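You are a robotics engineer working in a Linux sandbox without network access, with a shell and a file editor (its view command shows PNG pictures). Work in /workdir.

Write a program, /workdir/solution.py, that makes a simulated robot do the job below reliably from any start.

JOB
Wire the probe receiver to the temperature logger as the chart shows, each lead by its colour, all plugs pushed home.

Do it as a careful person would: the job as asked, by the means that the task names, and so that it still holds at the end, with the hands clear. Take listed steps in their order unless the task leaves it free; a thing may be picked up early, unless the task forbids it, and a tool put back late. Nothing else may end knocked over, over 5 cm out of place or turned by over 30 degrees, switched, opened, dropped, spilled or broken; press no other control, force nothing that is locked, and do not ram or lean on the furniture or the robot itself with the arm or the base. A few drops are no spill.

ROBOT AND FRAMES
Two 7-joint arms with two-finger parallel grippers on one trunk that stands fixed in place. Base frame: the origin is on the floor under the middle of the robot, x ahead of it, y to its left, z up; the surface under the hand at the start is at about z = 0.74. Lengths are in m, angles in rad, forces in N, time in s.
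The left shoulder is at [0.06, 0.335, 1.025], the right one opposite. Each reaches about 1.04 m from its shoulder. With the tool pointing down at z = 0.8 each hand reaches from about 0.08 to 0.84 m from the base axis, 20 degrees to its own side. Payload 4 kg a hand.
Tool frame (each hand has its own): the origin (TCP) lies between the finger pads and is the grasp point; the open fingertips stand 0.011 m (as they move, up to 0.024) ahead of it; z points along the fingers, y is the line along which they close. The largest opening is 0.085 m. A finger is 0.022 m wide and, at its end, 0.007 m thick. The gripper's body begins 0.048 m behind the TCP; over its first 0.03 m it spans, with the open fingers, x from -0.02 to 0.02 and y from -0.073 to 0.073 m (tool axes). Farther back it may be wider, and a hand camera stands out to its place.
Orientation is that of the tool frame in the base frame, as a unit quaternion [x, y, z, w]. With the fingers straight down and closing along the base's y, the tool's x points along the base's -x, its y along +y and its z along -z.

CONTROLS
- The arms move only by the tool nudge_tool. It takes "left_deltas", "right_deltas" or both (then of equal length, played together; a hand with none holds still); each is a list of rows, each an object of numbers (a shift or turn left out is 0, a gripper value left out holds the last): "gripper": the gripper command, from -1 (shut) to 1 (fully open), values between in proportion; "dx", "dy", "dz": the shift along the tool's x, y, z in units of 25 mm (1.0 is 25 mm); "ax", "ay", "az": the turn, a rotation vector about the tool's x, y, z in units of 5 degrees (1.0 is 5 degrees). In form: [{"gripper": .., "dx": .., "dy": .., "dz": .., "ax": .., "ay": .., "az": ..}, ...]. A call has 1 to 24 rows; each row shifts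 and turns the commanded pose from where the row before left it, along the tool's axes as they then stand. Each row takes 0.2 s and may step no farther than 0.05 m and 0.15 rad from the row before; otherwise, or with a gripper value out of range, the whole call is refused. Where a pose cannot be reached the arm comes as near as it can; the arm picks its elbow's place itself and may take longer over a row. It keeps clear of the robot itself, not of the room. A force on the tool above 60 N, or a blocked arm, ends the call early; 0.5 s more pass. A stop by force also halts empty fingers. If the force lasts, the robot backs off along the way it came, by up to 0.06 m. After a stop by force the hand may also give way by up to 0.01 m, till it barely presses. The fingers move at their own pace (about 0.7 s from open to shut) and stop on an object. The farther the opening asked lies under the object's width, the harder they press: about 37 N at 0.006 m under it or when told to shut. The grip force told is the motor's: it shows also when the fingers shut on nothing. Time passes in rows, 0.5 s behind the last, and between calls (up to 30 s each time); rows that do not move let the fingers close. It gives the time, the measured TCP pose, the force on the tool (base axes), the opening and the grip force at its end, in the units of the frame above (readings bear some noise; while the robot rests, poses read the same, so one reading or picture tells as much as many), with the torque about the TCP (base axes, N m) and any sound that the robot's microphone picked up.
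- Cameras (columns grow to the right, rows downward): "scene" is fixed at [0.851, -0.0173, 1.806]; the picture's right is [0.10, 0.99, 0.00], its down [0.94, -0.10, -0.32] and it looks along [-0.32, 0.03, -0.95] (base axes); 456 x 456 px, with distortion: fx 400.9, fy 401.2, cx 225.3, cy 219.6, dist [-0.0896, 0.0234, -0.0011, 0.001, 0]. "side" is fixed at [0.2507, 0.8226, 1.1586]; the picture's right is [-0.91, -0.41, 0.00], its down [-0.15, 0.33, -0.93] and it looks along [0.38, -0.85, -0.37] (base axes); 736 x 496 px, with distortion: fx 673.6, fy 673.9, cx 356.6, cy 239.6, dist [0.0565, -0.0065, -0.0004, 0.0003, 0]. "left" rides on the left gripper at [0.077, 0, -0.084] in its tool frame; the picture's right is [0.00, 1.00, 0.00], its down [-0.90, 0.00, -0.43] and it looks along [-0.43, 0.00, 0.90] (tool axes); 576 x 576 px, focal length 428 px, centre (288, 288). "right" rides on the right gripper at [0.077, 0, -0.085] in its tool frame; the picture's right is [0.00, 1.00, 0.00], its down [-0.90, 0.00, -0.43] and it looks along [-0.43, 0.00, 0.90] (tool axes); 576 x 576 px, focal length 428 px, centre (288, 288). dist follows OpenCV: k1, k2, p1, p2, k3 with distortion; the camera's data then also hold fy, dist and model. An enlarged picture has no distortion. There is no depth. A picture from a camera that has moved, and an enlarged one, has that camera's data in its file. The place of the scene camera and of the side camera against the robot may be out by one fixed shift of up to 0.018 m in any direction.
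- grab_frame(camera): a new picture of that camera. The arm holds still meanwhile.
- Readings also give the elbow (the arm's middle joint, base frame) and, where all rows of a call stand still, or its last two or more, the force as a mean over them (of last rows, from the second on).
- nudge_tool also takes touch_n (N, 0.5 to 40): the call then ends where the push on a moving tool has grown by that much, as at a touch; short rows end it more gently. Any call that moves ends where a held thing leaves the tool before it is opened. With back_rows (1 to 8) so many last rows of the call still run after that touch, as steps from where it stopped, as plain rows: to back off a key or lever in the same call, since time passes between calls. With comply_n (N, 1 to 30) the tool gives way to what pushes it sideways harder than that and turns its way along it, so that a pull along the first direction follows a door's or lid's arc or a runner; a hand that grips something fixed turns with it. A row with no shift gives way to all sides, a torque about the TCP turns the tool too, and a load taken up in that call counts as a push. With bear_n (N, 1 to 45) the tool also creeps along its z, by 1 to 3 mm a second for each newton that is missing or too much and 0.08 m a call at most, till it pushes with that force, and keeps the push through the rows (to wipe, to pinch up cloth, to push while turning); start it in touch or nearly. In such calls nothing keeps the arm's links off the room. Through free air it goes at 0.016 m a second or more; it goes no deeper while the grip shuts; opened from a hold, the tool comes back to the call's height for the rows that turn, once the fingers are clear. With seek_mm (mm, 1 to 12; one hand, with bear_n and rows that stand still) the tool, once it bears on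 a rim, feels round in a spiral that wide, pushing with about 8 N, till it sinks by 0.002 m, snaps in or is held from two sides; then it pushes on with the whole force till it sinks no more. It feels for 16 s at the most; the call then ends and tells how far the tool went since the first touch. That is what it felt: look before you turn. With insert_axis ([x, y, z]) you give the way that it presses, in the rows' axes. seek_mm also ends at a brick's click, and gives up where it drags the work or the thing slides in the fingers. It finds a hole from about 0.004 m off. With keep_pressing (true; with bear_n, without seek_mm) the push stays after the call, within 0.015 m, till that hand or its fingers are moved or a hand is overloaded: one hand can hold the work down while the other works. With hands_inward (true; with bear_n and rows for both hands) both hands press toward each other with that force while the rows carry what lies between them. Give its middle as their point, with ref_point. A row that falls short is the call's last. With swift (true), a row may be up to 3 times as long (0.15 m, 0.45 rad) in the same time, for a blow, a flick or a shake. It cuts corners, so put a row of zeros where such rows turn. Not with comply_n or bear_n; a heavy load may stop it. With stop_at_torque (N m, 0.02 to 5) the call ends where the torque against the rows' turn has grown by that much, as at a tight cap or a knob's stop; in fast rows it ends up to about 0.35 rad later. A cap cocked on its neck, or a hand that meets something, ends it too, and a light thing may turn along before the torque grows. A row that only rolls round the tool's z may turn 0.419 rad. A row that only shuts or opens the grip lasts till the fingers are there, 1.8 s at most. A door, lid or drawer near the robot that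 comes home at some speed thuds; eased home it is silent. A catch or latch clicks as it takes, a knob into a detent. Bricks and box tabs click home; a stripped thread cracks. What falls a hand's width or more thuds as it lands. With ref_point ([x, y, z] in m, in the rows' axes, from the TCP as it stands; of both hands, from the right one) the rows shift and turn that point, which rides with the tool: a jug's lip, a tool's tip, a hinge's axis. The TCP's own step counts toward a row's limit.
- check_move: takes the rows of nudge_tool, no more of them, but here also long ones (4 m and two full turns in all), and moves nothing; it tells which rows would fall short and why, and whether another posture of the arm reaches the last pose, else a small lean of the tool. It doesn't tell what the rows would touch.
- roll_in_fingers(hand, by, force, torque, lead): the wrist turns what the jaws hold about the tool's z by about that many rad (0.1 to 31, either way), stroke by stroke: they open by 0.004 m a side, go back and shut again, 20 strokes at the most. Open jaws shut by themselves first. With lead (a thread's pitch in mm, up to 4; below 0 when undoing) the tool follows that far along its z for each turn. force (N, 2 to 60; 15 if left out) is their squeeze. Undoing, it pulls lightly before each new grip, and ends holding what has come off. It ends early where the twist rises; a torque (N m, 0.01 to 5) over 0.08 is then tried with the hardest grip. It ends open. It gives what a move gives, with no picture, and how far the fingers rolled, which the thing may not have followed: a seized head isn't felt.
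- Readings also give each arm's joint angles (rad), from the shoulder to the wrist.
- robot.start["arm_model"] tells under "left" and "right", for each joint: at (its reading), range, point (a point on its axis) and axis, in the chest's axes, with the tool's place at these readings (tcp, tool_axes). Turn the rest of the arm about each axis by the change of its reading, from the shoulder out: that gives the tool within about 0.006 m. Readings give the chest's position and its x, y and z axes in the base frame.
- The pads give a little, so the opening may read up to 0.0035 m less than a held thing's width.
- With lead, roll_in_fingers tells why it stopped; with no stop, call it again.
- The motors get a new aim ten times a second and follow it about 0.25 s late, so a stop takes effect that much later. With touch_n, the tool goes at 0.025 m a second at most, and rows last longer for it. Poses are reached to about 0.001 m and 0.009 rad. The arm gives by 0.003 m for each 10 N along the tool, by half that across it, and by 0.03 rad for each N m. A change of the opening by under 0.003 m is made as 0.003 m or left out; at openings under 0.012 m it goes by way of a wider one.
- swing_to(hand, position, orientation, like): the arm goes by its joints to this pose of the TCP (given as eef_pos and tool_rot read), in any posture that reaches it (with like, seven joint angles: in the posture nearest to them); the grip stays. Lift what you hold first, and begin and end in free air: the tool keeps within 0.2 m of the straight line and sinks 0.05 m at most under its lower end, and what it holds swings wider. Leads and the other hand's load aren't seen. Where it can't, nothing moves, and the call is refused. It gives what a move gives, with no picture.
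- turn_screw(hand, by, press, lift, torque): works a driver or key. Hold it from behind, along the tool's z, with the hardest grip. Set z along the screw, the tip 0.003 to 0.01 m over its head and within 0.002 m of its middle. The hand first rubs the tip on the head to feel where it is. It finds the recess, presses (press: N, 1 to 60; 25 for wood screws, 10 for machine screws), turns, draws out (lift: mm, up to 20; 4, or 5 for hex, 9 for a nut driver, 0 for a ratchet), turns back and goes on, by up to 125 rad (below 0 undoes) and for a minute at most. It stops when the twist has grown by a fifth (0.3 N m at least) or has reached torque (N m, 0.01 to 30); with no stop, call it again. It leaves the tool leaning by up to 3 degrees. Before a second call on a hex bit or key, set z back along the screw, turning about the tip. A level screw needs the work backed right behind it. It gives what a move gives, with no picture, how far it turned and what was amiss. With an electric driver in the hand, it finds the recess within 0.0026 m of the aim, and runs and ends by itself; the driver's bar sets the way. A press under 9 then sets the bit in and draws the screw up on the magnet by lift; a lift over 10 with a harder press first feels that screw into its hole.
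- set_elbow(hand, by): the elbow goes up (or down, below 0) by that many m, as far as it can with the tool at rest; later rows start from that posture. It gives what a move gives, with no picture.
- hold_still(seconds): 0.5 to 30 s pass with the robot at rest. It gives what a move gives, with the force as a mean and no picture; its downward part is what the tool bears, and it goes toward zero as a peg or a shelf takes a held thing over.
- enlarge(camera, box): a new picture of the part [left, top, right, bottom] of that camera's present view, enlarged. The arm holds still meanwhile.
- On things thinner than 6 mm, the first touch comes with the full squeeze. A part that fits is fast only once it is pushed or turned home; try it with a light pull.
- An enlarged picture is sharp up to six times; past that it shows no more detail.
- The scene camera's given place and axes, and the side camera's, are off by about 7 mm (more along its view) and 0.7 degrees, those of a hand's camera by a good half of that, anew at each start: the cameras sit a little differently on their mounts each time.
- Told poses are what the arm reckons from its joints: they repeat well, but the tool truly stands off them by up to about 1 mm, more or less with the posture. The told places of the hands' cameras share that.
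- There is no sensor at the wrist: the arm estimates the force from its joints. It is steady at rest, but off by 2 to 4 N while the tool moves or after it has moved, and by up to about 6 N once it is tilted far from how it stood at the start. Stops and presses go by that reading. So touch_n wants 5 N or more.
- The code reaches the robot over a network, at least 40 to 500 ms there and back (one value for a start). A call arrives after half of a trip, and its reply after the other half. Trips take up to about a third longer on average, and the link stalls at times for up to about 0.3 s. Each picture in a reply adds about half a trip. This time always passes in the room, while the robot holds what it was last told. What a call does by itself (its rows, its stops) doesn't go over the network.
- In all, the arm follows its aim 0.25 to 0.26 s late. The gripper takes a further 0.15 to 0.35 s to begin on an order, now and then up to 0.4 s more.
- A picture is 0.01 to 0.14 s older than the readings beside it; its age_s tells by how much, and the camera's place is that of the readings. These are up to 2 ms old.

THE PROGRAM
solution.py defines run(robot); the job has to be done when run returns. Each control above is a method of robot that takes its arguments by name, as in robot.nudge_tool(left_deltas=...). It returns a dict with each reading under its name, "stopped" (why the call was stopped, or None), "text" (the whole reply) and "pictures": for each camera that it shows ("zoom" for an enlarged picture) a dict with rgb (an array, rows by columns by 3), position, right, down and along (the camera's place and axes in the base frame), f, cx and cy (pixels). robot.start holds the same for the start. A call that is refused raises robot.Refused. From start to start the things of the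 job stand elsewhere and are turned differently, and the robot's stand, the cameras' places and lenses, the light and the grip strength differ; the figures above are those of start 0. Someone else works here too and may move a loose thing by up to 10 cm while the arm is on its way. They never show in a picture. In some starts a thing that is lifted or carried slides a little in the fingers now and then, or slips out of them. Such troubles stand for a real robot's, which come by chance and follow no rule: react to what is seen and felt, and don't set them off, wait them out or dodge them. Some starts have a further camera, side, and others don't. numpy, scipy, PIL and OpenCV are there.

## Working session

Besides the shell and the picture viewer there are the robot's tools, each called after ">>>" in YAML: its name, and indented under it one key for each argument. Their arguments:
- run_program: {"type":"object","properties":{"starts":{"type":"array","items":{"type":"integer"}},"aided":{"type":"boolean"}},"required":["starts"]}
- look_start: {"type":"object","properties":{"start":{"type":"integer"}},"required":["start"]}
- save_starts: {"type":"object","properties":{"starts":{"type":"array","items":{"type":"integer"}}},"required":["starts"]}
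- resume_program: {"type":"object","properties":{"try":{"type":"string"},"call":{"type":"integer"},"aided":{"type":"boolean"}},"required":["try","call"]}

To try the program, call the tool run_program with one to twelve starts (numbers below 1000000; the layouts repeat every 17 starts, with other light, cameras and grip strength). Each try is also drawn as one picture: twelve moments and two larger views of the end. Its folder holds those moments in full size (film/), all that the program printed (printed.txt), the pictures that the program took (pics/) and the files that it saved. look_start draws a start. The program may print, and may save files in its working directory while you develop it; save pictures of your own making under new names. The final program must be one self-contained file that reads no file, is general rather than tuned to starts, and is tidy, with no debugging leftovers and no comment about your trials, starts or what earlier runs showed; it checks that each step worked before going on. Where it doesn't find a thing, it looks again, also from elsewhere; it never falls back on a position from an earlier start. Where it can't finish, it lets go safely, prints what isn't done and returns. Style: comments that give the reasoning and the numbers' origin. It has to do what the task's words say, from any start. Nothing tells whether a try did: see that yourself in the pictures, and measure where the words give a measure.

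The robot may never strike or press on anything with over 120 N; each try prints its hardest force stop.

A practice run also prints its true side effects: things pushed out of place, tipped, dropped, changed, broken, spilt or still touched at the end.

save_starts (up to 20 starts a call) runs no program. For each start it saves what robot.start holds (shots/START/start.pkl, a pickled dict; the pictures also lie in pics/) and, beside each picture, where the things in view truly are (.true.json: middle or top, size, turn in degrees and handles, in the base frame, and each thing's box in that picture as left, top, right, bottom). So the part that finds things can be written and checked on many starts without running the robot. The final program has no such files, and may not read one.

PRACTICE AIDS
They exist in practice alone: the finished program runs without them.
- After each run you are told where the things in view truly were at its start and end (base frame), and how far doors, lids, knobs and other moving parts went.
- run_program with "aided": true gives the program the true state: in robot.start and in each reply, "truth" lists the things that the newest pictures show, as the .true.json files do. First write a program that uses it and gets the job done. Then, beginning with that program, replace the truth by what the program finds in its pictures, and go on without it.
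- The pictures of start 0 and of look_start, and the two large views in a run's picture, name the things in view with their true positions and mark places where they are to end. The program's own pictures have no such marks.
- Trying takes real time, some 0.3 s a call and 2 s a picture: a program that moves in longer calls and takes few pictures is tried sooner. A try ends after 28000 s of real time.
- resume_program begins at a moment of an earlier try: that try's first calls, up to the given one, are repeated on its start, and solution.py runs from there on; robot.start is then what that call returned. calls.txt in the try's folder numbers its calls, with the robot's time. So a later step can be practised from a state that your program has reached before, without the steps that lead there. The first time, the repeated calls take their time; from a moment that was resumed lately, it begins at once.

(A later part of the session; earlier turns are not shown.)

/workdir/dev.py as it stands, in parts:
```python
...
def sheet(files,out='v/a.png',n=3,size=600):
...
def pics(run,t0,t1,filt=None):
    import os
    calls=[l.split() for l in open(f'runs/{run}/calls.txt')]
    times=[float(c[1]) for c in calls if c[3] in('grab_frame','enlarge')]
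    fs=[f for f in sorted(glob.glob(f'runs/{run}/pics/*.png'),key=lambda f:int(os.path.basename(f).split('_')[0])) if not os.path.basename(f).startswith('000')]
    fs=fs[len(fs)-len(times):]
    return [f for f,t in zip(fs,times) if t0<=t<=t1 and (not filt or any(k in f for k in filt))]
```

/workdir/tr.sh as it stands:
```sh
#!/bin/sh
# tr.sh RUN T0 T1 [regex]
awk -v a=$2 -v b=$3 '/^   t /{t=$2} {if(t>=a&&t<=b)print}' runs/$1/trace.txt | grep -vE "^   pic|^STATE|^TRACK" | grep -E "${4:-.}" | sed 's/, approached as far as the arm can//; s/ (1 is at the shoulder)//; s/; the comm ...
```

>>> run_program:
  starts: [1111,2222,3333,4444,5555,6666,7777,8888,9999,11110,12221,13332]

```text
start 1111: the program ran to its end; ended at 869 s after 493 calls; force stops 0; side effects: none; picture: runs/028_start1111/film.png
truly, at the start (base frame, m): red lead middle [0.699, -0.272, 0.742]; red plug middle [0.84, -0.325, 0.747], turned -110.0 degrees; red plug middle [0.557, -0.218, 0.747], turned -111.0 degrees; orange lead middle [0.633, 0.195, 0.742]; orange plug middle [0.783, 0.209, 0.747], turned -85.0 degrees; orange plug middle [0.482, 0.18, 0.747], turned -85.0 degrees; purple lead middle [0.739, 0.256, 0.742]; purple plug middle [0.89, 0.257, 0.747], turned -89.0 degrees; purple plug middle [0.587, 0.254, 0.747], turned -89.0 degrees; blue lead middle [0.592, -0.248, 0.744]; blue plug middle [0.738, -0.211, 0.747], turned -74.0 degrees; blue plug middle [0.443, -0.281, 0.747], turned -77.0 degrees; white lead middle [0.735, 0.373, 0.742]; white plug middle [0.878, 0.322, 0.747], turned -109.0 degrees; white plug middle [0.592, 0.423, 0.747], turned -109.0 degrees; yellow lead middle [0.544, 0.281, 0.742]
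truly, at the end (base frame, m): red lead middle [0.642, 0.066, 0.859]; red plug middle [0.561, 0.051, 0.793], turned 91.0 degrees; red plug middle [0.654, 0.087, 0.793], turned -173.0 degrees; orange lead middle [0.629, 0.082, 0.84]; orange plug middle [0.56, 0.089, 0.793], turned -179.0 degrees; orange plug middle [0.658, 0.049, 0.793], turned 5.0 degrees; purple lead middle [0.616, -0.008, 0.856]; purple plug middle [0.563, -0.063, 0.793], turned -180.0 degrees; purple plug middle [0.662, 0.012, 0.793], turned 95.0 degrees; blue lead middle [0.629, -0.022, 0.864]; blue plug middle [0.562, 0.013, 0.793], turned 90.0 degrees; blue plug middle [0.666, -0.026, 0.793], turned 95.0 degrees; white lead middle [0.599, -0.093, 0.832]; white plug middle [0.67, -0.064, 0.793], turned 4.0 degrees; white plug middle [0.563, -0.025, 0.793], turned -179.0 degrees; yellow lead middle [0.597, -0.145, 0.865]
All leads are wired as the chart shows.

start 2222: the program ran to its end; ended at 866 s after 487 calls; force stops 0; side effects: none; picture: runs/028_start2222/film.png
truly, at the start (base frame, m): red lead middle [0.54, -0.317, 0.742]; red plug middle [0.689, -0.288, 0.747], turned -79.0 degrees; red plug middle [0.391, -0.346, 0.747], turned -79.0 degrees; orange lead middle [0.55, 0.147, 0.742]; orange plug middle [0.7, 0.126, 0.747], turned -98.0 degrees; orange plug middle [0.4, 0.168, 0.747], turned -98.0 degrees; purple lead middle [0.548, 0.274, 0.742]; purple plug middle [0.696, 0.244, 0.747], turned -101.0 degrees; purple plug middle [0.399, 0.304, 0.747], turned -101.0 degrees; blue lead middle [0.599, -0.364, 0.742]; blue plug middle [0.747, -0.333, 0.747], turned -78.0 degrees; blue plug middle [0.451, -0.395, 0.747], turned -78.0 degrees; white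 lead middle [0.626, 0.345, 0.742]; white plug middle [0.777, 0.34, 0.747], turned -92.0 degrees; white plug middle [0.474, 0.35, 0.747], turned -92.0 degrees; yellow lead middle [0.705, 0.178, 0.742]
truly, at the end (base frame, m): red lead middle [0.633, 0.007, 0.875]; red plug middle [0.573, -0.007, 0.793], turned 90.0 degrees; red plug middle [0.665, 0.025, 0.793], turned -177.0 degrees; orange lead middle [0.613, -0.014, 0.861]; orange plug middle [0.667, -0.012, 0.793], turned 3.0 degrees; orange plug middle [0.573, 0.031, 0.793], turned 178.0 degrees; purple lead middle [0.602, -0.111, 0.866]; purple plug middle [0.668, -0.05, 0.793], turned 2.0 degrees; purple plug middle [0.572, -0.122, 0.793], turned 180.0 degrees; blue lead middle [0.638, -0.095, 0.85]; blue plug middle [0.573, -0.045, 0.793], turned 87.0 degrees; blue plug middle [0.67, -0.088, 0.793], turned 93.0 degrees; white lead middle [0.591, -0.114, 0.868]; white plug middle [0.672, -0.126, 0.793], turned -1.0 degrees; white plug middle [0.573, -0.084, 0.793], turned 178.0 degrees; yellow lead middle [0.626, -0.161, 0.85]
All leads are wired as the chart shows.

start 3333: the program ran to its end; ended at 1218 s after 557 calls; force stops 0; side effects: none; picture: runs/028_start3333/film.png
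truly, at the start (base frame, m): red lead middle [0.549, -0.399, 0.742]; red plug middle [0.69, -0.345, 0.747], turned -69.0 degrees; red plug middle [0.407, -0.454, 0.747], turned -69.0 degrees; orange lead middle [0.552, 0.213, 0.743]; orange plug middle [0.703, 0.211, 0.747], turned -92.0 degrees; orange plug middle [0.401, 0.214, 0.747], turned -91.0 degrees; purple lead middle [0.733, 0.251, 0.749]; purple plug middle [0.884, 0.247, 0.747], turned -92.0 degrees; purple plug middle [0.581, 0.257, 0.747], turned -92.0 degrees; blue lead middle [0.538, -0.236, 0.743]; blue plug middle [0.686, -0.271, 0.747], turned -105.0 degrees; blue plug middle [0.39, -0.202, 0.747], turned -103.0 degrees; white lead middle [0.75, 0.363, 0.742]; white plug middle [0.897, 0.328, 0.747], turned -103.0 degrees; white plug middle [0.602, 0.397, 0.747], turned -103.0 degrees; yellow lead middle [0.662, 0.254, 0.743]
truly, at the end (base frame, m): red lead middle [0.58, 0.076, 0.839]; red plug middle [0.556, 0.043, 0.793], turned -179.0 degrees; red plug middle [0.66, 0.06, 0.793], turned 88.0 degrees; orange lead middle [0.584, 0.061, 0.865]; orange plug middle [0.659, 0.022, 0.793], turned -3.0 degrees; orange plug middle [0.555, 0.081, 0.793], turned 92.0 degrees; purple lead middle [0.589, -0.069, 0.867]; purple plug middle [0.658, -0.016, 0.793], turned -3.0 degrees; purple plug middle [0.559, -0.071, 0.793], turned 178.0 degrees; blue lead middle [0.63, -0.055, 0.85]; blue plug middle [0.657, -0.054, 0.793], turned -4.0 degrees; blue plug middle [0.557, 0.005, 0.793], turned -92.0 degrees; white lead middle [0.573, -0.075, 0.863]; white plug middle [0.657, -0.092, 0.793], turned -6.0 degrees; white plug middle [0.558, -0.033, 0.793], turned 178.0 degrees; yellow lead middle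 [0.616, -0.123, 0.861]
All leads are wired as the chart shows.

start 4444: the program ran to its end; ended at 981 s after 524 calls; force stops 0; side effects: none; picture: runs/028_start4444/film.png
truly, at the start (base frame, m): red lead middle [0.55, -0.287, 0.743]; red plug middle [0.702, -0.279, 0.747], turned -89.0 degrees; red plug middle [0.398, -0.298, 0.747], turned -86.0 degrees; orange lead middle [0.645, 0.198, 0.743]; orange plug middle [0.797, 0.189, 0.747], turned -93.0 degrees; orange plug middle [0.494, 0.206, 0.747], turned -93.0 degrees; purple lead middle [0.565, 0.333, 0.743]; purple plug middle [0.715, 0.323, 0.747], turned -94.0 degrees; purple plug middle [0.414, 0.342, 0.747], turned -93.0 degrees; blue lead middle [0.668, -0.304, 0.743]; blue plug middle [0.82, -0.297, 0.747], turned -88.0 degrees; blue plug middle [0.516, -0.31, 0.747], turned -89.0 degrees; white lead middle [0.621, 0.355, 0.743]; white plug middle [0.763, 0.407, 0.747], turned -70.0 degrees; white plug middle [0.479, 0.301, 0.747], turned -69.0 degrees; yellow lead middle [0.755, 0.203, 0.743]
truly, at the end (base frame, m): red lead middle [0.638, 0.042, 0.859]; red plug middle [0.557, 0.033, 0.793], turned 91.0 degrees; red plug middle [0.65, 0.064, 0.793], turned 179.0 degrees; orange lead middle [0.622, 0.061, 0.838]; orange plug middle [0.555, 0.071, 0.793], turned -179.0 degrees; orange plug middle [0.65, 0.026, 0.793], turned -1.0 degrees; purple lead middle [0.615, -0.066, 0.86]; purple plug middle [0.649, -0.012, 0.793], turned 178.0 degrees; purple plug middle [0.56, -0.081, 0.793], turned 93.0 degrees; blue lead middle [0.625, -0.057, 0.849]; blue plug middle [0.649, -0.05, 0.793], turned -2.0 degrees; blue plug middle [0.558, -0.005, 0.793], turned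 -91.0 degrees; white lead middle [0.577, -0.069, 0.868]; white plug middle [0.648, -0.088, 0.793], turned -3.0 degrees; white plug middle [0.559, -0.043, 0.793], turned 179.0 degrees; yellow lead middle [0.606, -0.118, 0.853]
All leads are wired as the chart shows.

start 5555: the program ran to its end; ended at 931 s after 518 calls; force stops 0; side effects: none; picture: runs/028_start5555/film.png
truly, at the start (base frame, m): red lead middle [0.53, -0.39, 0.742]; red plug middle [0.684, -0.403, 0.747], turned -91.0 degrees; red plug middle [0.381, -0.4, 0.747], turned -91.0 degrees; orange lead middle [0.584, 0.12, 0.742]; orange plug middle [0.724, 0.158, 0.747], turned -78.0 degrees; orange plug middle [0.443, 0.09, 0.747], turned -87.0 degrees; purple lead middle [0.695, 0.25, 0.743]; purple plug middle [0.846, 0.228, 0.747], turned -98.0 degrees; purple plug middle [0.545, 0.272, 0.747], turned -98.0 degrees; blue lead middle [0.581, -0.28, 0.742]; blue plug middle [0.728, -0.316, 0.747], turned -104.0 degrees; blue plug middle [0.434, -0.244, 0.747], turned -104.0 degrees; white lead middle [0.605, 0.247, 0.743]; white plug middle [0.757, 0.23, 0.747], turned -93.0 degrees; white plug middle [0.454, 0.265, 0.747], turned -96.0 degrees; yellow lead middle [0.559, 0.108, 0.743]
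truly, at the end (base frame, m): red lead middle [0.646, -0.023, 0.851]; red plug middle [0.577, 0.003, 0.793], turned 90.0 degrees; red plug middle [0.669, 0.015, 0.793], turned 88.0 degrees; orange lead middle [0.601, -0.038, 0.836]; orange plug middle [0.668, -0.022, 0.793], turned -2.0 degrees; orange plug middle [0.577, 0.041, 0.793], turned -180.0 degrees; purple lead middle [0.599, -0.116, 0.861]; purple plug middle [0.666, -0.06, 0.793], turned -3.0 degrees; purple plug middle [0.577, -0.111, 0.793], turned 177.0 degrees; blue lead middle [0.617, -0.107, 0.85]; blue plug middle [0.577, -0.035, 0.793], turned -88.0 degrees; blue plug middle [0.665, -0.098, 0.793], turned -94.0 degrees; white lead middle [0.583, -0.121, 0.862]; white plug middle [0.664, -0.136, 0.793], turned -5.0 degrees; white plug middle [0.577, -0.073, 0.793], turned 177.0 degrees; yellow lead middle [0.622, -0.226, 0.831]
All leads are wired as the chart shows.

start 6666: the program ran to its end; ended at 1129 s after 508 calls; force stops 0; side effects: none; picture: runs/028_start6666/film.png
truly, at the start (base frame, m): red lead middle [0.774, -0.258, 0.742]; red plug middle [0.918, -0.304, 0.747], turned -108.0 degrees; red plug middle [0.629, -0.212, 0.747], turned -108.0 degrees; orange lead middle [0.557, 0.225, 0.744]; orange plug middle [0.71, 0.232, 0.747], turned -90.0 degrees; orange plug middle [0.406, 0.228, 0.747], turned -89.0 degrees; purple lead middle [0.664, 0.291, 0.742]; purple plug middle [0.815, 0.298, 0.747], turned -87.0 degrees; purple plug middle [0.512, 0.284, 0.747], turned -87.0 degrees; blue lead middle [0.597, -0.254, 0.742]; blue plug middle [0.748, -0.262, 0.747], turned -93.0 degrees; blue plug middle [0.445, -0.246, 0.747], turned -93.0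 degrees; white lead middle [0.576, 0.383, 0.742]; white plug middle [0.725, 0.358, 0.747], turned -99.0 degrees; white plug middle [0.427, 0.408, 0.747], turned -99.0 degrees; yellow lead middle [0.661, 0.215, 0.742]
truly, at the end (base frame, m): red lead middle [0.649, 0.036, 0.846]; red plug middle [0.667, 0.08, 0.793], turned 0.0 degrees; red plug middle [0.56, 0.033, 0.793], turned -88.0 degrees; orange lead middle [0.599, 0.007, 0.83]; orange plug middle [0.668, 0.042, 0.793], turned 0.0 degrees; orange plug middle [0.559, 0.071, 0.793], turned -178.0 degrees; purple lead middle [0.6, -0.064, 0.864]; purple plug middle [0.668, 0.004, 0.793], turned -1.0 degrees; purple plug middle [0.563, -0.081, 0.793], turned -176.0 degrees; blue lead middle [0.634, -0.043, 0.847]; blue plug middle [0.561, -0.005, 0.793], turned 88.0 degrees; blue plug middle [0.668, -0.034, 0.793], turned 91.0 degrees; white lead middle [0.582, -0.076, 0.861]; white plug middle [0.669, -0.072, 0.793], turned -4.0 degrees; white plug middle [0.562, -0.043, 0.793], turned 178.0 degrees; yellow lead middle [0.594, -0.158, 0.865]
All leads are wired as the chart shows.

start 7777: the program ran to its end; ended at 922 s after 474 calls; force stops 0; side effects: none; picture: runs/028_start7777/film.png
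truly, at the start (base frame, m): red lead middle [0.597, -0.349, 0.742]; red plug middle [0.747, -0.335, 0.747], turned -85.0 degrees; red plug middle [0.446, -0.363, 0.747], turned -85.0 degrees; orange lead middle [0.58, 0.225, 0.744]; orange plug middle [0.723, 0.203, 0.747], turned -103.0 degrees; orange plug middle [0.433, 0.24, 0.747], turned -96.0 degrees; purple lead middle [0.696, 0.244, 0.742]; purple plug middle [0.837, 0.198, 0.747], turned -108.0 degrees; purple plug middle [0.557, 0.293, 0.747], turned -112.0 degrees; blue lead middle [0.547, -0.249, 0.742]; blue plug middle [0.696, -0.276, 0.747], turned -100.0 degrees; blue plug middle [0.398, -0.222, 0.747], turned -100.0 degrees; white lead middle [0.525, 0.401, 0.742]; white plug middle [0.675, 0.38, 0.747], turned -98.0 degrees; white plug middle [0.375, 0.421, 0.747], turned -98.0 degrees; yellow lead middle [0.595, 0.32, 0.742]
truly, at the end (base frame, m): red lead middle [0.631, 0.041, 0.871]; red plug middle [0.559, 0.021, 0.793], turned 90.0 degrees; red plug middle [0.664, 0.071, 0.793], turned 178.0 degrees; orange lead middle [0.598, 0.001, 0.855]; orange plug middle [0.663, 0.033, 0.793], turned 1.0 degrees; orange plug middle [0.56, 0.059, 0.793], turned 180.0 degrees; purple lead middle [0.61, -0.029, 0.85]; purple plug middle [0.559, -0.093, 0.793], turned 179.0 degrees; purple plug middle [0.662, -0.005, 0.793], turned 87.0 degrees; blue lead middle [0.628, -0.05, 0.859]; blue plug middle [0.559, -0.017, 0.793], turned 88.0 degrees; blue plug middle [0.661, -0.043, 0.793], turned 89.0 degrees; white lead middle [0.589, -0.113, 0.844]; white plug middle [0.66, -0.081, 0.793], turned -4.0 degrees; white plug middle [0.559, -0.055, 0.793], turned -179.0 degrees; yellow lead middle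 [0.594, -0.126, 0.821]
All leads are wired as the chart shows.

start 8888: the program ran to its end; ended at 1091 s after 521 calls; force stops 0; side effects: none; picture: runs/028_start8888/film.png
truly, at the start (base frame, m): red lead middle [0.785, -0.387, 0.742]; red plug middle [0.932, -0.424, 0.747], turned -104.0 degrees; red plug middle [0.638, -0.35, 0.747], turned -104.0 degrees; orange lead middle [0.594, 0.16, 0.742]; orange plug middle [0.744, 0.139, 0.747], turned -98.0 degrees; orange plug middle [0.444, 0.181, 0.747], turned -98.0 degrees; purple lead middle [0.599, 0.309, 0.742]; purple plug middle [0.743, 0.262, 0.747], turned -108.0 degrees; purple plug middle [0.455, 0.355, 0.747], turned -108.0 degrees; blue lead middle [0.632, -0.294, 0.742]; blue plug middle [0.781, -0.317, 0.747], turned -99.0 degrees; blue plug middle [0.482, -0.271, 0.747], turned -99.0 degrees; white lead middle [0.802, 0.318, 0.742]; white plug middle [0.951, 0.295, 0.747], turned -99.0 degrees; white plug middle [0.652, 0.342, 0.747], turned -99.0 degrees; yellow lead middle [0.575, 0.226, 0.742]
truly, at the end (base frame, m): red lead middle [0.702, -0.009, 0.858]; red plug middle [0.613, -0.02, 0.793], turned 90.0 degrees; red plug middle [0.727, 0.013, 0.793], turned 176.0 degrees; orange lead middle [0.702, 0.017, 0.853]; orange plug middle [0.612, 0.018, 0.793], turned 180.0 degrees; orange plug middle [0.725, -0.025, 0.793], turned -6.0 degrees; purple lead middle [0.651, -0.121, 0.868]; purple plug middle [0.723, -0.063, 0.793], turned -1.0 degrees; purple plug middle [0.614, -0.134, 0.793], turned -179.0 degrees; blue lead middle [0.683, -0.099, 0.851]; blue plug middle [0.613, -0.058, 0.793], turned 88.0 degrees; blue plug middle [0.721, -0.101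, 0.793], turned 90.0 degrees; white lead middle [0.706, -0.108, 0.835]; white plug middle [0.613, -0.096, 0.793], turned 175.0 degrees; white plug middle [0.719, -0.139, 0.793], turned 0.0 degrees; yellow lead middle [0.676, -0.179, 0.859]
All leads are wired as the chart shows.

start 9999: the program ran to its end; ended at 1076 s after 528 calls; force stops 0; side effects: none; picture: runs/028_start9999/film.png
truly, at the start (base frame, m): red lead middle [0.721, -0.292, 0.743]; red plug middle [0.872, -0.288, 0.747], turned -90.0 degrees; red plug middle [0.57, -0.296, 0.747], turned -89.0 degrees; orange lead middle [0.633, 0.155, 0.743]; orange plug middle [0.78, 0.173, 0.747], turned -78.0 degrees; orange plug middle [0.484, 0.112, 0.747], turned -78.0 degrees; purple lead middle [0.778, 0.349, 0.742]; purple plug middle [0.926, 0.392, 0.747], turned -77.0 degrees; purple plug middle [0.631, 0.323, 0.747], turned -77.0 degrees; blue lead middle [0.596, -0.2, 0.742]; blue plug middle [0.746, -0.223, 0.747], turned -99.0 degrees; blue plug middle [0.446, -0.176, 0.747], turned -99.0 degrees; white lead middle [0.654, 0.377, 0.742]; white plug middle [0.805, 0.389, 0.747], turned -86.0 degrees; white plug middle [0.503, 0.365, 0.747], turned -86.0 degrees; yellow lead middle [0.591, 0.3, 0.742]
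truly, at the end (base frame, m): red lead middle [0.701, 0.059, 0.847]; red plug middle [0.712, 0.102, 0.793], turned -1.0 degrees; red plug middle [0.616, 0.052, 0.793], turned -93.0 degrees; orange lead middle [0.662, 0.111, 0.831]; orange plug middle [0.616, 0.09, 0.793], turned -89.0 degrees; orange plug middle [0.711, 0.064, 0.793], turned -2.0 degrees; purple lead middle [0.662, -0.054, 0.861]; purple plug middle [0.71, 0.026, 0.793], turned -2.0 degrees; purple plug middle [0.616, -0.062, 0.793], turned -91.0 degrees; blue lead middle [0.663, -0.029, 0.833]; blue plug middle [0.616, 0.014, 0.793], turned 85.0 degrees; blue plug middle [0.71, -0.012, 0.793], turned -3.0 degrees; white lead middle [0.628, -0.056, 0.861]; white plug middle [0.709, -0.05, 0.793], turned -4.0 degrees; white plug middle [0.616, -0.024, 0.793], turned 177.0 degrees; yellow lead middle [0.644, -0.147, 0.863]
All leads are wired as the chart shows.

start 11110: the program ran to its end; ended at 979 s after 531 calls; force stops 0; side effects: none; picture: runs/028_start11110/film.png
truly, at the start (base frame, m): red lead middle [0.588, -0.148, 0.742]; red plug middle [0.739, -0.153, 0.747], turned -92.0 degrees; red plug middle [0.436, -0.143, 0.747], turned -92.0 degrees; orange lead middle [0.622, 0.228, 0.742]; orange plug middle [0.77, 0.22, 0.747], turned -89.0 degrees; orange plug middle [0.467, 0.217, 0.747], turned -89.0 degrees; purple lead middle [0.615, 0.392, 0.742]; purple plug middle [0.763, 0.409, 0.747], turned -78.0 degrees; purple plug middle [0.466, 0.348, 0.747], turned -78.0 degrees; blue lead middle [0.75, -0.188, 0.743]; blue plug middle [0.899, -0.204, 0.747], turned -105.0 degrees; blue plug middle [0.607, -0.124, 0.747], turned -105.0 degrees; white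 lead middle [0.786, 0.471, 0.742]; white plug middle [0.936, 0.493, 0.747], turned -82.0 degrees; white plug middle [0.636, 0.448, 0.747], turned -82.0 degrees; yellow lead middle [0.743, 0.334, 0.742]
truly, at the end (base frame, m): red lead middle [0.693, 0.122, 0.852]; red plug middle [0.704, 0.151, 0.793], turned 4.0 degrees; red plug middle [0.618, 0.137, 0.793], turned -91.0 degrees; orange lead middle [0.675, 0.154, 0.835]; orange plug middle [0.618, 0.175, 0.793], turned 179.0 degrees; orange plug middle [0.706, 0.113, 0.793], turned 3.0 degrees; purple lead middle [0.643, 0.019, 0.86]; purple plug middle [0.709, 0.075, 0.793], turned 3.0 degrees; purple plug middle [0.618, 0.023, 0.793], turned 180.0 degrees; blue lead middle [0.664, 0.03, 0.819]; blue plug middle [0.712, 0.037, 0.793], turned -89.0 degrees; blue plug middle [0.618, 0.099, 0.793], turned -94.0 degrees; white lead middle [0.633, 0.016, 0.862]; white plug middle [0.715, -0.001, 0.793], turned 1.0 degrees; white plug middle [0.618, 0.061, 0.793], turned 178.0 degrees; yellow lead middle [0.642, -0.071, 0.866]
All leads are wired as the chart shows.

start 12221: the program ran to its end; ended at 1091 s after 524 calls; force stops 0; side effects: none; picture: runs/028_start12221/film.png
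truly, at the start (base frame, m): red lead middle [0.772, -0.289, 0.742]; red plug middle [0.923, -0.284, 0.747], turned -88.0 degrees; red plug middle [0.62, -0.294, 0.747], turned -88.0 degrees; orange lead middle [0.635, 0.141, 0.742]; orange plug middle [0.786, 0.148, 0.747], turned -87.0 degrees; orange plug middle [0.483, 0.134, 0.747], turned -87.0 degrees; purple lead middle [0.814, 0.23, 0.742]; purple plug middle [0.964, 0.211, 0.747], turned -97.0 degrees; purple plug middle [0.663, 0.25, 0.747], turned -98.0 degrees; blue lead middle [0.609, -0.224, 0.742]; blue plug middle [0.76, -0.235, 0.747], turned -94.0 degrees; blue plug middle [0.458, -0.212, 0.747], turned -95.0 degrees; white lead middle [0.584, 0.391, 0.742]; white plug middle [0.724, 0.448, 0.747], turned -68.0 degrees; white plug middle [0.443, 0.335, 0.747], turned -68.0 degrees; yellow lead middle [0.663, 0.216, 0.742]
truly, at the end (base frame, m): red lead middle [0.674, 0.016, 0.855]; red plug middle [0.712, 0.06, 0.793], turned 0.0 degrees; red plug middle [0.593, 0.022, 0.793], turned -101.0 degrees; orange lead middle [0.646, -0.002, 0.851]; orange plug middle [0.712, 0.023, 0.793], turned -1.0 degrees; orange plug middle [0.601, 0.059, 0.793], turned 168.0 degrees; purple lead middle [0.642, -0.034, 0.847]; purple plug middle [0.571, -0.09, 0.793], turned 169.0 degrees; purple plug middle [0.712, -0.015, 0.793], turned 89.0 degrees; blue lead middle [0.67, -0.074, 0.844]; blue plug middle [0.712, -0.053, 0.793], turned -3.0 degrees; blue plug middle [0.586, -0.015, 0.793], turned 169.0 degrees; white lead middle [0.619, -0.111, 0.838]; white plug middle [0.711, -0.091, 0.793], turned -3.0 degrees; white plug middle [0.578, -0.053, 0.793], turned 169.0 degrees; yellow lead middle [0.616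, -0.161, 0.865]
All leads are wired as the chart shows.

start 13332: the program ran to its end; ended at 926 s after 515 calls; force stops 0; side effects: none; picture: runs/028_start13332/film.png
truly, at the start (base frame, m): red lead middle [0.636, -0.282, 0.744]; red plug middle [0.782, -0.234, 0.747], turned -77.0 degrees; red plug middle [0.493, -0.338, 0.747], turned -70.0 degrees; orange lead middle [0.711, 0.29, 0.742]; orange plug middle [0.862, 0.307, 0.747], turned -84.0 degrees; orange plug middle [0.561, 0.274, 0.747], turned -84.0 degrees; purple lead middle [0.779, 0.378, 0.742]; purple plug middle [0.928, 0.354, 0.747], turned -99.0 degrees; purple plug middle [0.629, 0.402, 0.747], turned -99.0 degrees; blue lead middle [0.629, -0.173, 0.742]; blue plug middle [0.78, -0.17, 0.747], turned -89.0 degrees; blue plug middle [0.477, -0.175, 0.747], turned -89.0 degrees; white lead middle [0.697, 0.48, 0.742]; white plug middle [0.84, 0.53, 0.747], turned -71.0 degrees; white plug middle [0.554, 0.43, 0.747], turned -71.0 degrees; yellow lead middle [0.576, 0.339, 0.742]
truly, at the end (base frame, m): red lead middle [0.683, 0.146, 0.857]; red plug middle [0.62, 0.141, 0.793], turned -89.0 degrees; red plug middle [0.722, 0.173, 0.793], turned -88.0 degrees; orange lead middle [0.694, 0.169, 0.843]; orange plug middle [0.619, 0.179, 0.793], turned -179.0 degrees; orange plug middle [0.723, 0.135, 0.793], turned 1.0 degrees; purple lead middle [0.657, 0.032, 0.861]; purple plug middle [0.724, 0.097, 0.793], turned 1.0 degrees; purple plug middle [0.624, 0.027, 0.793], turned 178.0 degrees; blue lead middle [0.668, 0.061, 0.86]; blue plug middle [0.621, 0.103, 0.793], turned 88.0 degrees; blue plug middle [0.725, 0.059, 0.793], turned 1.0 degrees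; white lead middle [0.647, 0.046, 0.864]; white plug middle [0.726, 0.021, 0.793], turned -4.0 degrees; white plug middle [0.623, 0.065, 0.793], turned 95.0 degrees; yellow lead middle [0.651, -0.061, 0.861]
All leads are wired as the chart shows.
```

```bash
cd /workdir && W=200 ./fs.sh $(ls runs | grep ^028) | grep -E "^##|\(|\*" | cut -c1-150; grep -E "^(ROWS|TRACK|=====|TROUBLE)" runs/028_start12221/trace.txt | cut -c1-200 | head -24; for d in $(ls runs | grep ^028); do echo -n "$d: "; grep TRACK runs/$d/trace.txt | awk '$6>5{printf "%s %s %s; ",$2,$4,$6}'; echo; done
```

```text
## 028_start1111 868.9 | All leads are wired as the chart shows. 
## 028_start11110 978.7 | All leads are wired as the chart shows. 
## 028_start12221 1090.6 | All leads are wired as the chart shows. 
## 028_start13332 925.8 | All leads are wired as the chart shows. 
## 028_start2222 865.8 | All leads are wired as the chart shows. 
## 028_start3333 1218.0 | All leads are wired as the chart shows. 
 red@970 Ptpt(unseen@1073)ts
## 028_start4444 980.5 | All leads are wired as the chart shows. 
## 028_start5555 930.9 | All leads are wired as the chart shows. 
## 028_start6666 1129.1 | All leads are wired as the chart shows. 
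## 028_start7777 921.3 | All leads are wired as the chart shows. 
## 028_start8888 1091.2 | All leads are wired as the chart shows. 
## 028_start9999 1075.7 | All leads are wired as the chart shows. 
ROWS [([0.7110781749248741, -0.05339635934145056, 0.7812975657018046], -0.3242497444577293), ([0.6077554149210291, -0.05081407005886599, 0.7816894304004335], -0.03509748288490034)] MOUNT [[-0.00155619
===== green 54.2
TRACK receiver match 0.66 moved 1.0
TRACK logger match 0.42 moved 1.0
===== yellow 170.8
TRACK receiver match 0.60 moved 1.0
TRACK logger match 0.36 moved 2.0
===== white 318.2
TRACK receiver match 0.57 moved 1.0
TRACK logger match 0.36 moved 3.5
===== blue 442.9
TRACK receiver match 0.58 moved 1.0
TRACK logger match 0.33 moved 2.0
TRACK receiver match 0.66 moved 0.0
TRACK logger match 0.73 moved 51.2
===== purple 613.3
TRACK receiver match 0.54 moved 1.0
TRACK logger match 0.29 moved 3.5
TRACK receiver match 0.61 moved 2.5
TRACK logger match 0.67 moved 1.5
===== orange 782.8
TRACK receiver match 0.56 moved 1.0
TRACK logger match 0.25 moved 3.5
===== red 906.8
028_start1111: logger 0.14 134.4; 
028_start11110: 
028_start12221: logger 0.73 51.2; 
028_start13332: 
028_start2222: 
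028_start3333: logger 0.18 39.1; logger 0.16 196.9; logger 0.15 203.2; logger 0.16 196.7; 
028_start4444: logger 0.14 126.5; logger 0.14 126.5; 
028_start5555: 
028_start6666: logger 0.13 63.2; logger 0.14 61.8; 
028_start7777: 
028_start8888: receiver 0.46 6.2; 
028_start9999: 
```

```bash
cd /workdir && ls runs/028_start12221 | grep -v state_ ; ls runs/028_start12221/film; python - <<'P'
from dev import *
fs=[sorted(glob.glob(f'runs/028_start12221/pics/000_scene.png'))[0]]+pics('028_start12221',0,60,['left','right'])[:3]+pics('028_start12221',0,300,['scene'])[:4]
print(fs)
sheet(fs,n=4,size=420)
P
```

```text
calls.txt
film
film.png
pics
printed.txt
solution.py
trace.txt
00_0s.png
01_58s.png
02_106s.png
03_160s.png
04_239s.png
05_344s.png
06_498s.png
07_604s.png
08_710s.png
09_812s.png
10_931s.png
11_1091s.png
['runs/028_start12221/pics/000_scene.png', 'runs/028_start12221/pics/006_left.png', 'runs/028_start12221/pics/009_left.png', 'runs/028_start12221/pics/011_left.png', 'runs/028_start12221/pics/045_scene.png', 'runs/028_start12221/pics/074_scene.png', 'runs/028_start12221/pics/105_scene.png', 'runs/028_start12221/pics/119_scene.png']
```

View /workdir/v/a.png

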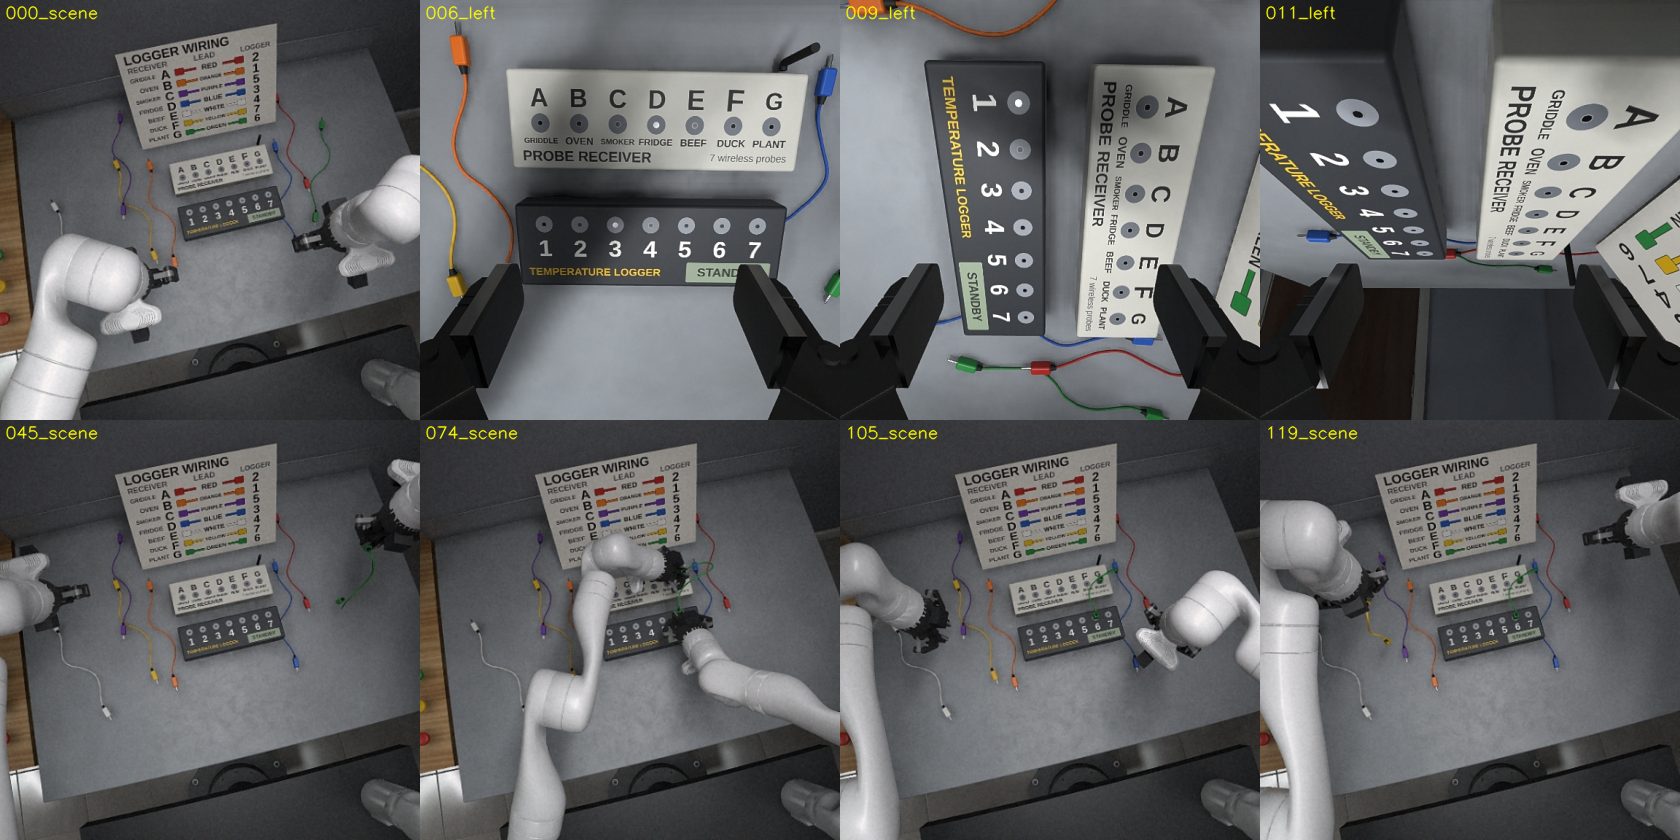

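```bash
cd /workdir && ./tr.sh 028_start12221 442 560 | grep -v "^RING" | cut -c1-150 | head -48; python - <<'P'
from dev import *
fs=pics('028_start12221',438,575)
print(fs)
sheet([f for f in fs if 'scene' in f][:3]+['runs/028_start12221/film/06_498s.png']+[f for f in fs if 'scene' not in f][1:9],n=4,size=420)
P
```

```text
   t 442.9 left [0.6009 0.2492 1.0194] [ 0.9 -0.8 -0.6] F [1.4, -1.7, -0.9] w 0.0258 q [ 0.1   0.62  0.09  1.08 -0.22  1.49 -1.23]
   t 442.9 right [ 0.4798 -0.2196  1.0204] [-0.2  0.4  0.4] F [0.1, -1.4, -0.3] w 0.0258 q [ 0.26  0.31 -0.16  1.59  0.24  1.23  1.6 ]
===== blue 442.9
STEP 442.9 pick ()
   t 448.8 left [0.6673 0.3092 1.0838] [ 0.  -0.8  1.3] F [2.1, -1.9, 1.1] w 0.0847 q [-0.02  0.45 -0.1   1.23  0.08  1.08 -0.08]
   t 448.8 right [ 0.6669 -0.3106  1.0819] [-0.4 -0.6 -0.6] F [-1.7, -0.5, -1.3] w 0.0847 q [ 0.22  0.44  0.31  1.25 -0.17  1.08  0.08]
   t 450.6 right [ 0.668  -0.3107  1.0828]  F [-2.0, 0.1, -2.5] w 0.0847 q [ 0.06  0.44  0.04  1.24 -0.01  1.08 -0.03]
LYING 0.45 right cross room 0.040 blue [ 0.4608 -0.2117  0.7469] [-0.9938  0.0915 -0.0631] tilt 86.4 roll 74 score 0.97 None
LYING 0.86 right cross room 0.008 blue [ 0.7566 -0.2341  0.7471] [ 0.9969 -0.0724 -0.0311] tilt 88.2 roll 16 score 0.97 None
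   berth [-0.0503 -0.0292  0.    ]
   t 458.0 right [ 0.4097 -0.2424  0.8576] [-0.8 -1.5 -1.4] F [-1.7, -0.2, -0.7] w 0.0403 q [ 0.24  0.4  -0.01  2.06  0.02  0.68 -0.35]
CLOSE blue [ 0.4609 -0.2126  0.7465] [-0.9941  0.1002 -0.0425] tilt 87.6 roll 46 score 0.90 None
   t 461.5 right [ 0.4621 -0.212   0.79  ] [1.2 0.6 1. ] F [-0.6, -0.2, -1.4] w 0.0243 q [ 0.28  0.63 -0.    1.94  0.    0.57 -0.38]
   t 463.5 right [ 0.4608 -0.2127  0.7691] [-0.1 -0.1  0.1] F [-0.6, 0.2, -0.2] w 0.0243 q [ 0.28  0.68  0.    1.96 -0.    0.51 -0.38]
   t 464.9 right [ 0.4609 -0.2126  0.7692]  F [-0.5, 0.3, -0.2] w 0.0141 q [ 0.28  0.68  0.    1.96 -0.    0.51 -0.38]
   t 467.6 right [ 0.4105 -0.2424  0.8195] [-0.1 -0.6  0.5] F [0.0, 0.7, -1.4] w 0.0141 q [ 0.22  0.49 -0.03  2.1   0.03  0.55 -0.37]
STEP 467.6 take_hanging ('left',)
   t 471.8 right [ 0.5798 -0.2586  1.1634] [ 0.2  0.5 -1.6] F [1.1, -0.8, -1.0] w 0.0141 q [ 0.13  0.56 -0.    0.7   0.    1.88 -0.24]
   t 476.9 right [ 0.4011 -0.0114  1.1655] [-0.1  1.3  0.5] F [0.2, 0.3, -1.6] w 0.0141 q [ 0.59  0.4  -0.28  0.99  0.11  1.77 -0.14]
   t 478.5 right [ 0.4013 -0.0134  1.1048] [ 0.1 -0.7 -0.2] F [0.4, -1.5, 0.4] w 0.0141 q [ 0.57  0.38 -0.29  1.21  0.11  1.56 -0.13]
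   t 483.0 left [0.4319 0.1094 0.8968] [-0.3  0.7 -0. ] F [0.1, -2.1, -0.2] w 0.0847 q [ 0.13  0.41 -0.06  2.05 -0.79  0.69 -1.22]
   t 488.6 right [ 0.4022 -0.0128  1.0791] [ 1.  -0.1 -0.2] F [-0.7, 0.8, -1.0] w 0.0141 q [ 0.56  0.39 -0.29  1.28  0.1   1.48 -0.13]
   t 491.7 right [ 0.401  -0.0129  1.1032] [-0.2 -0.2  0.2] F [-0.6, 0.4, -0.4] w 0.0141 q [ 0.57  0.39 -0.28  1.21  0.11  1.56 -0.14]
GUESS blue [0.4364 0.0275 0.7914] [ 0.1083 -0.1105 -0.988 ] tilt 8.9 roll 58 score 0.98 None
   t 495.0 left [0.4767 0.102  0.885 ] [-0.5  0.9  0.3] F [0.1, -2.4, -1.5] w 0.0847 q [ 0.09  0.69 -0.11  1.6  -0.52  1.11 -0.95]
HANG blue [0.4333 0.0282 0.7917] [ 0.1031 -0.1174 -0.9877] tilt 9.0 roll 57 score 0.98 None
   room 0.040
   CHECK every row is in reach
   yaw 60 askew 9.904548738550712 toward -2.8747005141226256
   t 498.3 left [0.4512 0.063  0.8077] [ 0.1 -0.9  0.3] F [-0.4, -2.3, -1.1] w 0.0399 q [-0.04  0.88 -0.28  1.75 -0.74  0.87 -0.56]
   t 499.7 left [0.4363 0.0385 0.8074] [ 0.2  0.6 -0. ] F [-0.4, -2.8, -1.4] w 0.0399 q [-0.    0.87 -0.3   1.79 -0.77  0.81 -0.56]
   t 501.2 left [0.4365 0.0389 0.8075]  F [-0.5, -2.7, -1.4] w 0.0141 q [-0.    0.87 -0.3   1.79 -0.77  0.81 -0.56]
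HELD left in tool [ 4.3 -0.1 16. ] tip [22.   0.2 37.7] angle 39.2 clear 3.5 score 0.96 width 0.0141 True
STEP 501.2 put_down ('right',)
   t 506.3 right [ 0.4386 -0.109   0.7842] [-1.4  1.   0.2] F [-0.2, -0.1, -1.1] w 0.0141 q [ 0.41  0.68 -0.17  1.87  0.2   0.6  -0.01]
   t 506.3 left [0.4398 0.0793 0.8392] [-0.2 -0.7 -0.8] F [0.3, -2.6, 0.6] w 0.0141 q [-0.04  0.71 -0.23  1.93 -0.88  0.77 -0.78]
   t 507.9 right [ 0.4387 -0.109   0.7842]  F [-1.0, -0.5, 0.0] w 0.035 q [ 0.41  0.68 -0.17  1.87  0.2   0.6  -0.01]
   t 513.6 right [ 0.4666 -0.1953  0.9795] [ 0.3 -0.1 -0.5] F [-1.5, 0.1, -0.5] w 0.035 q [-0.    0.36 -0.57  1.72  0.38  1.09  1.75]
   t 514.9 right [ 0.4698 -0.1998  0.98  ] [-0.2  0.2  0. ] F [-0.2, 0.7, -1.1] w 0.035 q [-0.07  0.34 -0.62  1.76  0.4   1.03  1.98]
STEP 514.9 take_hanging ('right',)
   t 517.5 left [ 0.4321 -0.0253  0.9819] [ 0.8 -0.1  0.5] F [0.8, 0.1, -0.8] w 0.0141 q [ 0.87  0.53  0.19  1.35 -0.1   1.26 -2.05]
   t 523.1 left [ 0.4317 -0.0258  1.0604] [ 0.4 -0.6 -1. ] F [0.0, -2.4, -1.3] w 0.0141 q [ 0.42  0.45 -0.45  1.29  0.11  1.32  0.56]
   t 524.5 left [ 0.4312 -0.0253  1.0721] [-0.1 -0.1  0.7] F [0.9, -1.5, -0.1] w 0.0141 q [ 0.36  0.48 -0.54  1.23  0.11  1.39  0.9 ]
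   t 527.6 right [ 0.3563 -0.0124  0.8965] [-0.6 -0.5 -0.3] F [-1.7, -0.6, -1.2] w 0.0851 q [ 0.61  0.37 -0.54  2.22  1.27  0.54  1.32]
   t 533.2 left [ 0.4316 -0.0248  1.0458] [0.3 0.4 0.1] F [0.5, -1.6, -2.1] w 0.0141 q [ 0.33  0.5  -0.56  1.3   0.12  1.31  0.89]
   t 536.3 left [ 0.4306 -0.024   1.0694] [-0.7  1.2  0. ] F [0.4, -1.9, -0.5] w 0.0141 q [ 0.33  0.48 -0.57  1.26  0.11  1.36  0.89]
GUESS blue [0.4211 0.0223 0.7982] [ 0.2934 -0.1635 -0.9419] tilt 19.6 roll 28 score 0.98 None
   t 539.6 right [0.339  0.0415 0.8915] [-0.2  0.3  0. ] F [-1.6, -0.8, -1.7] w 0.0851 q [ 0.96  0.59 -0.48  1.86  1.    1.06  0.88]
['runs/028_start12221/pics/244_scene.png', 'runs/028_start12221/pics/247_left.png', 'runs/028_start12221/pics/248_right.png', 'runs/028_start12221/pics/250_zoom.png', 'runs/028_start12221/pics/257_scene.png', 'runs/028_start12221/pics/263_zoom.png', 'runs/028_start12221/pics/264_zoom.png', 'runs/028_start12221/pics/266_zoom.png', 'runs/028_start12221/pics/272_zoom.png', 'runs/028_start12221/pics/284_zoom.png', 'runs/028_start12221/pics/285_zoom.png', 'runs/028_start12221/pics/287_zoom.png', 'runs/028_start12221/pics/292_zoom.png', 'runs/028_start12221/pics/297_zoom.png', 'runs/028_start12221/pics/300_left.png', 'runs/028_start12221/pics/302_zoom.png', 'runs/028_start12221/pics/304_zoom.png', 'runs/028_start12221/pics/306_scene.png', 'runs/028_start12221/pics/307_zoom.png', 'runs/028_start12221/pics/308_zoom.png', 'runs/028_start12221/pics/309_zoom.png']
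```

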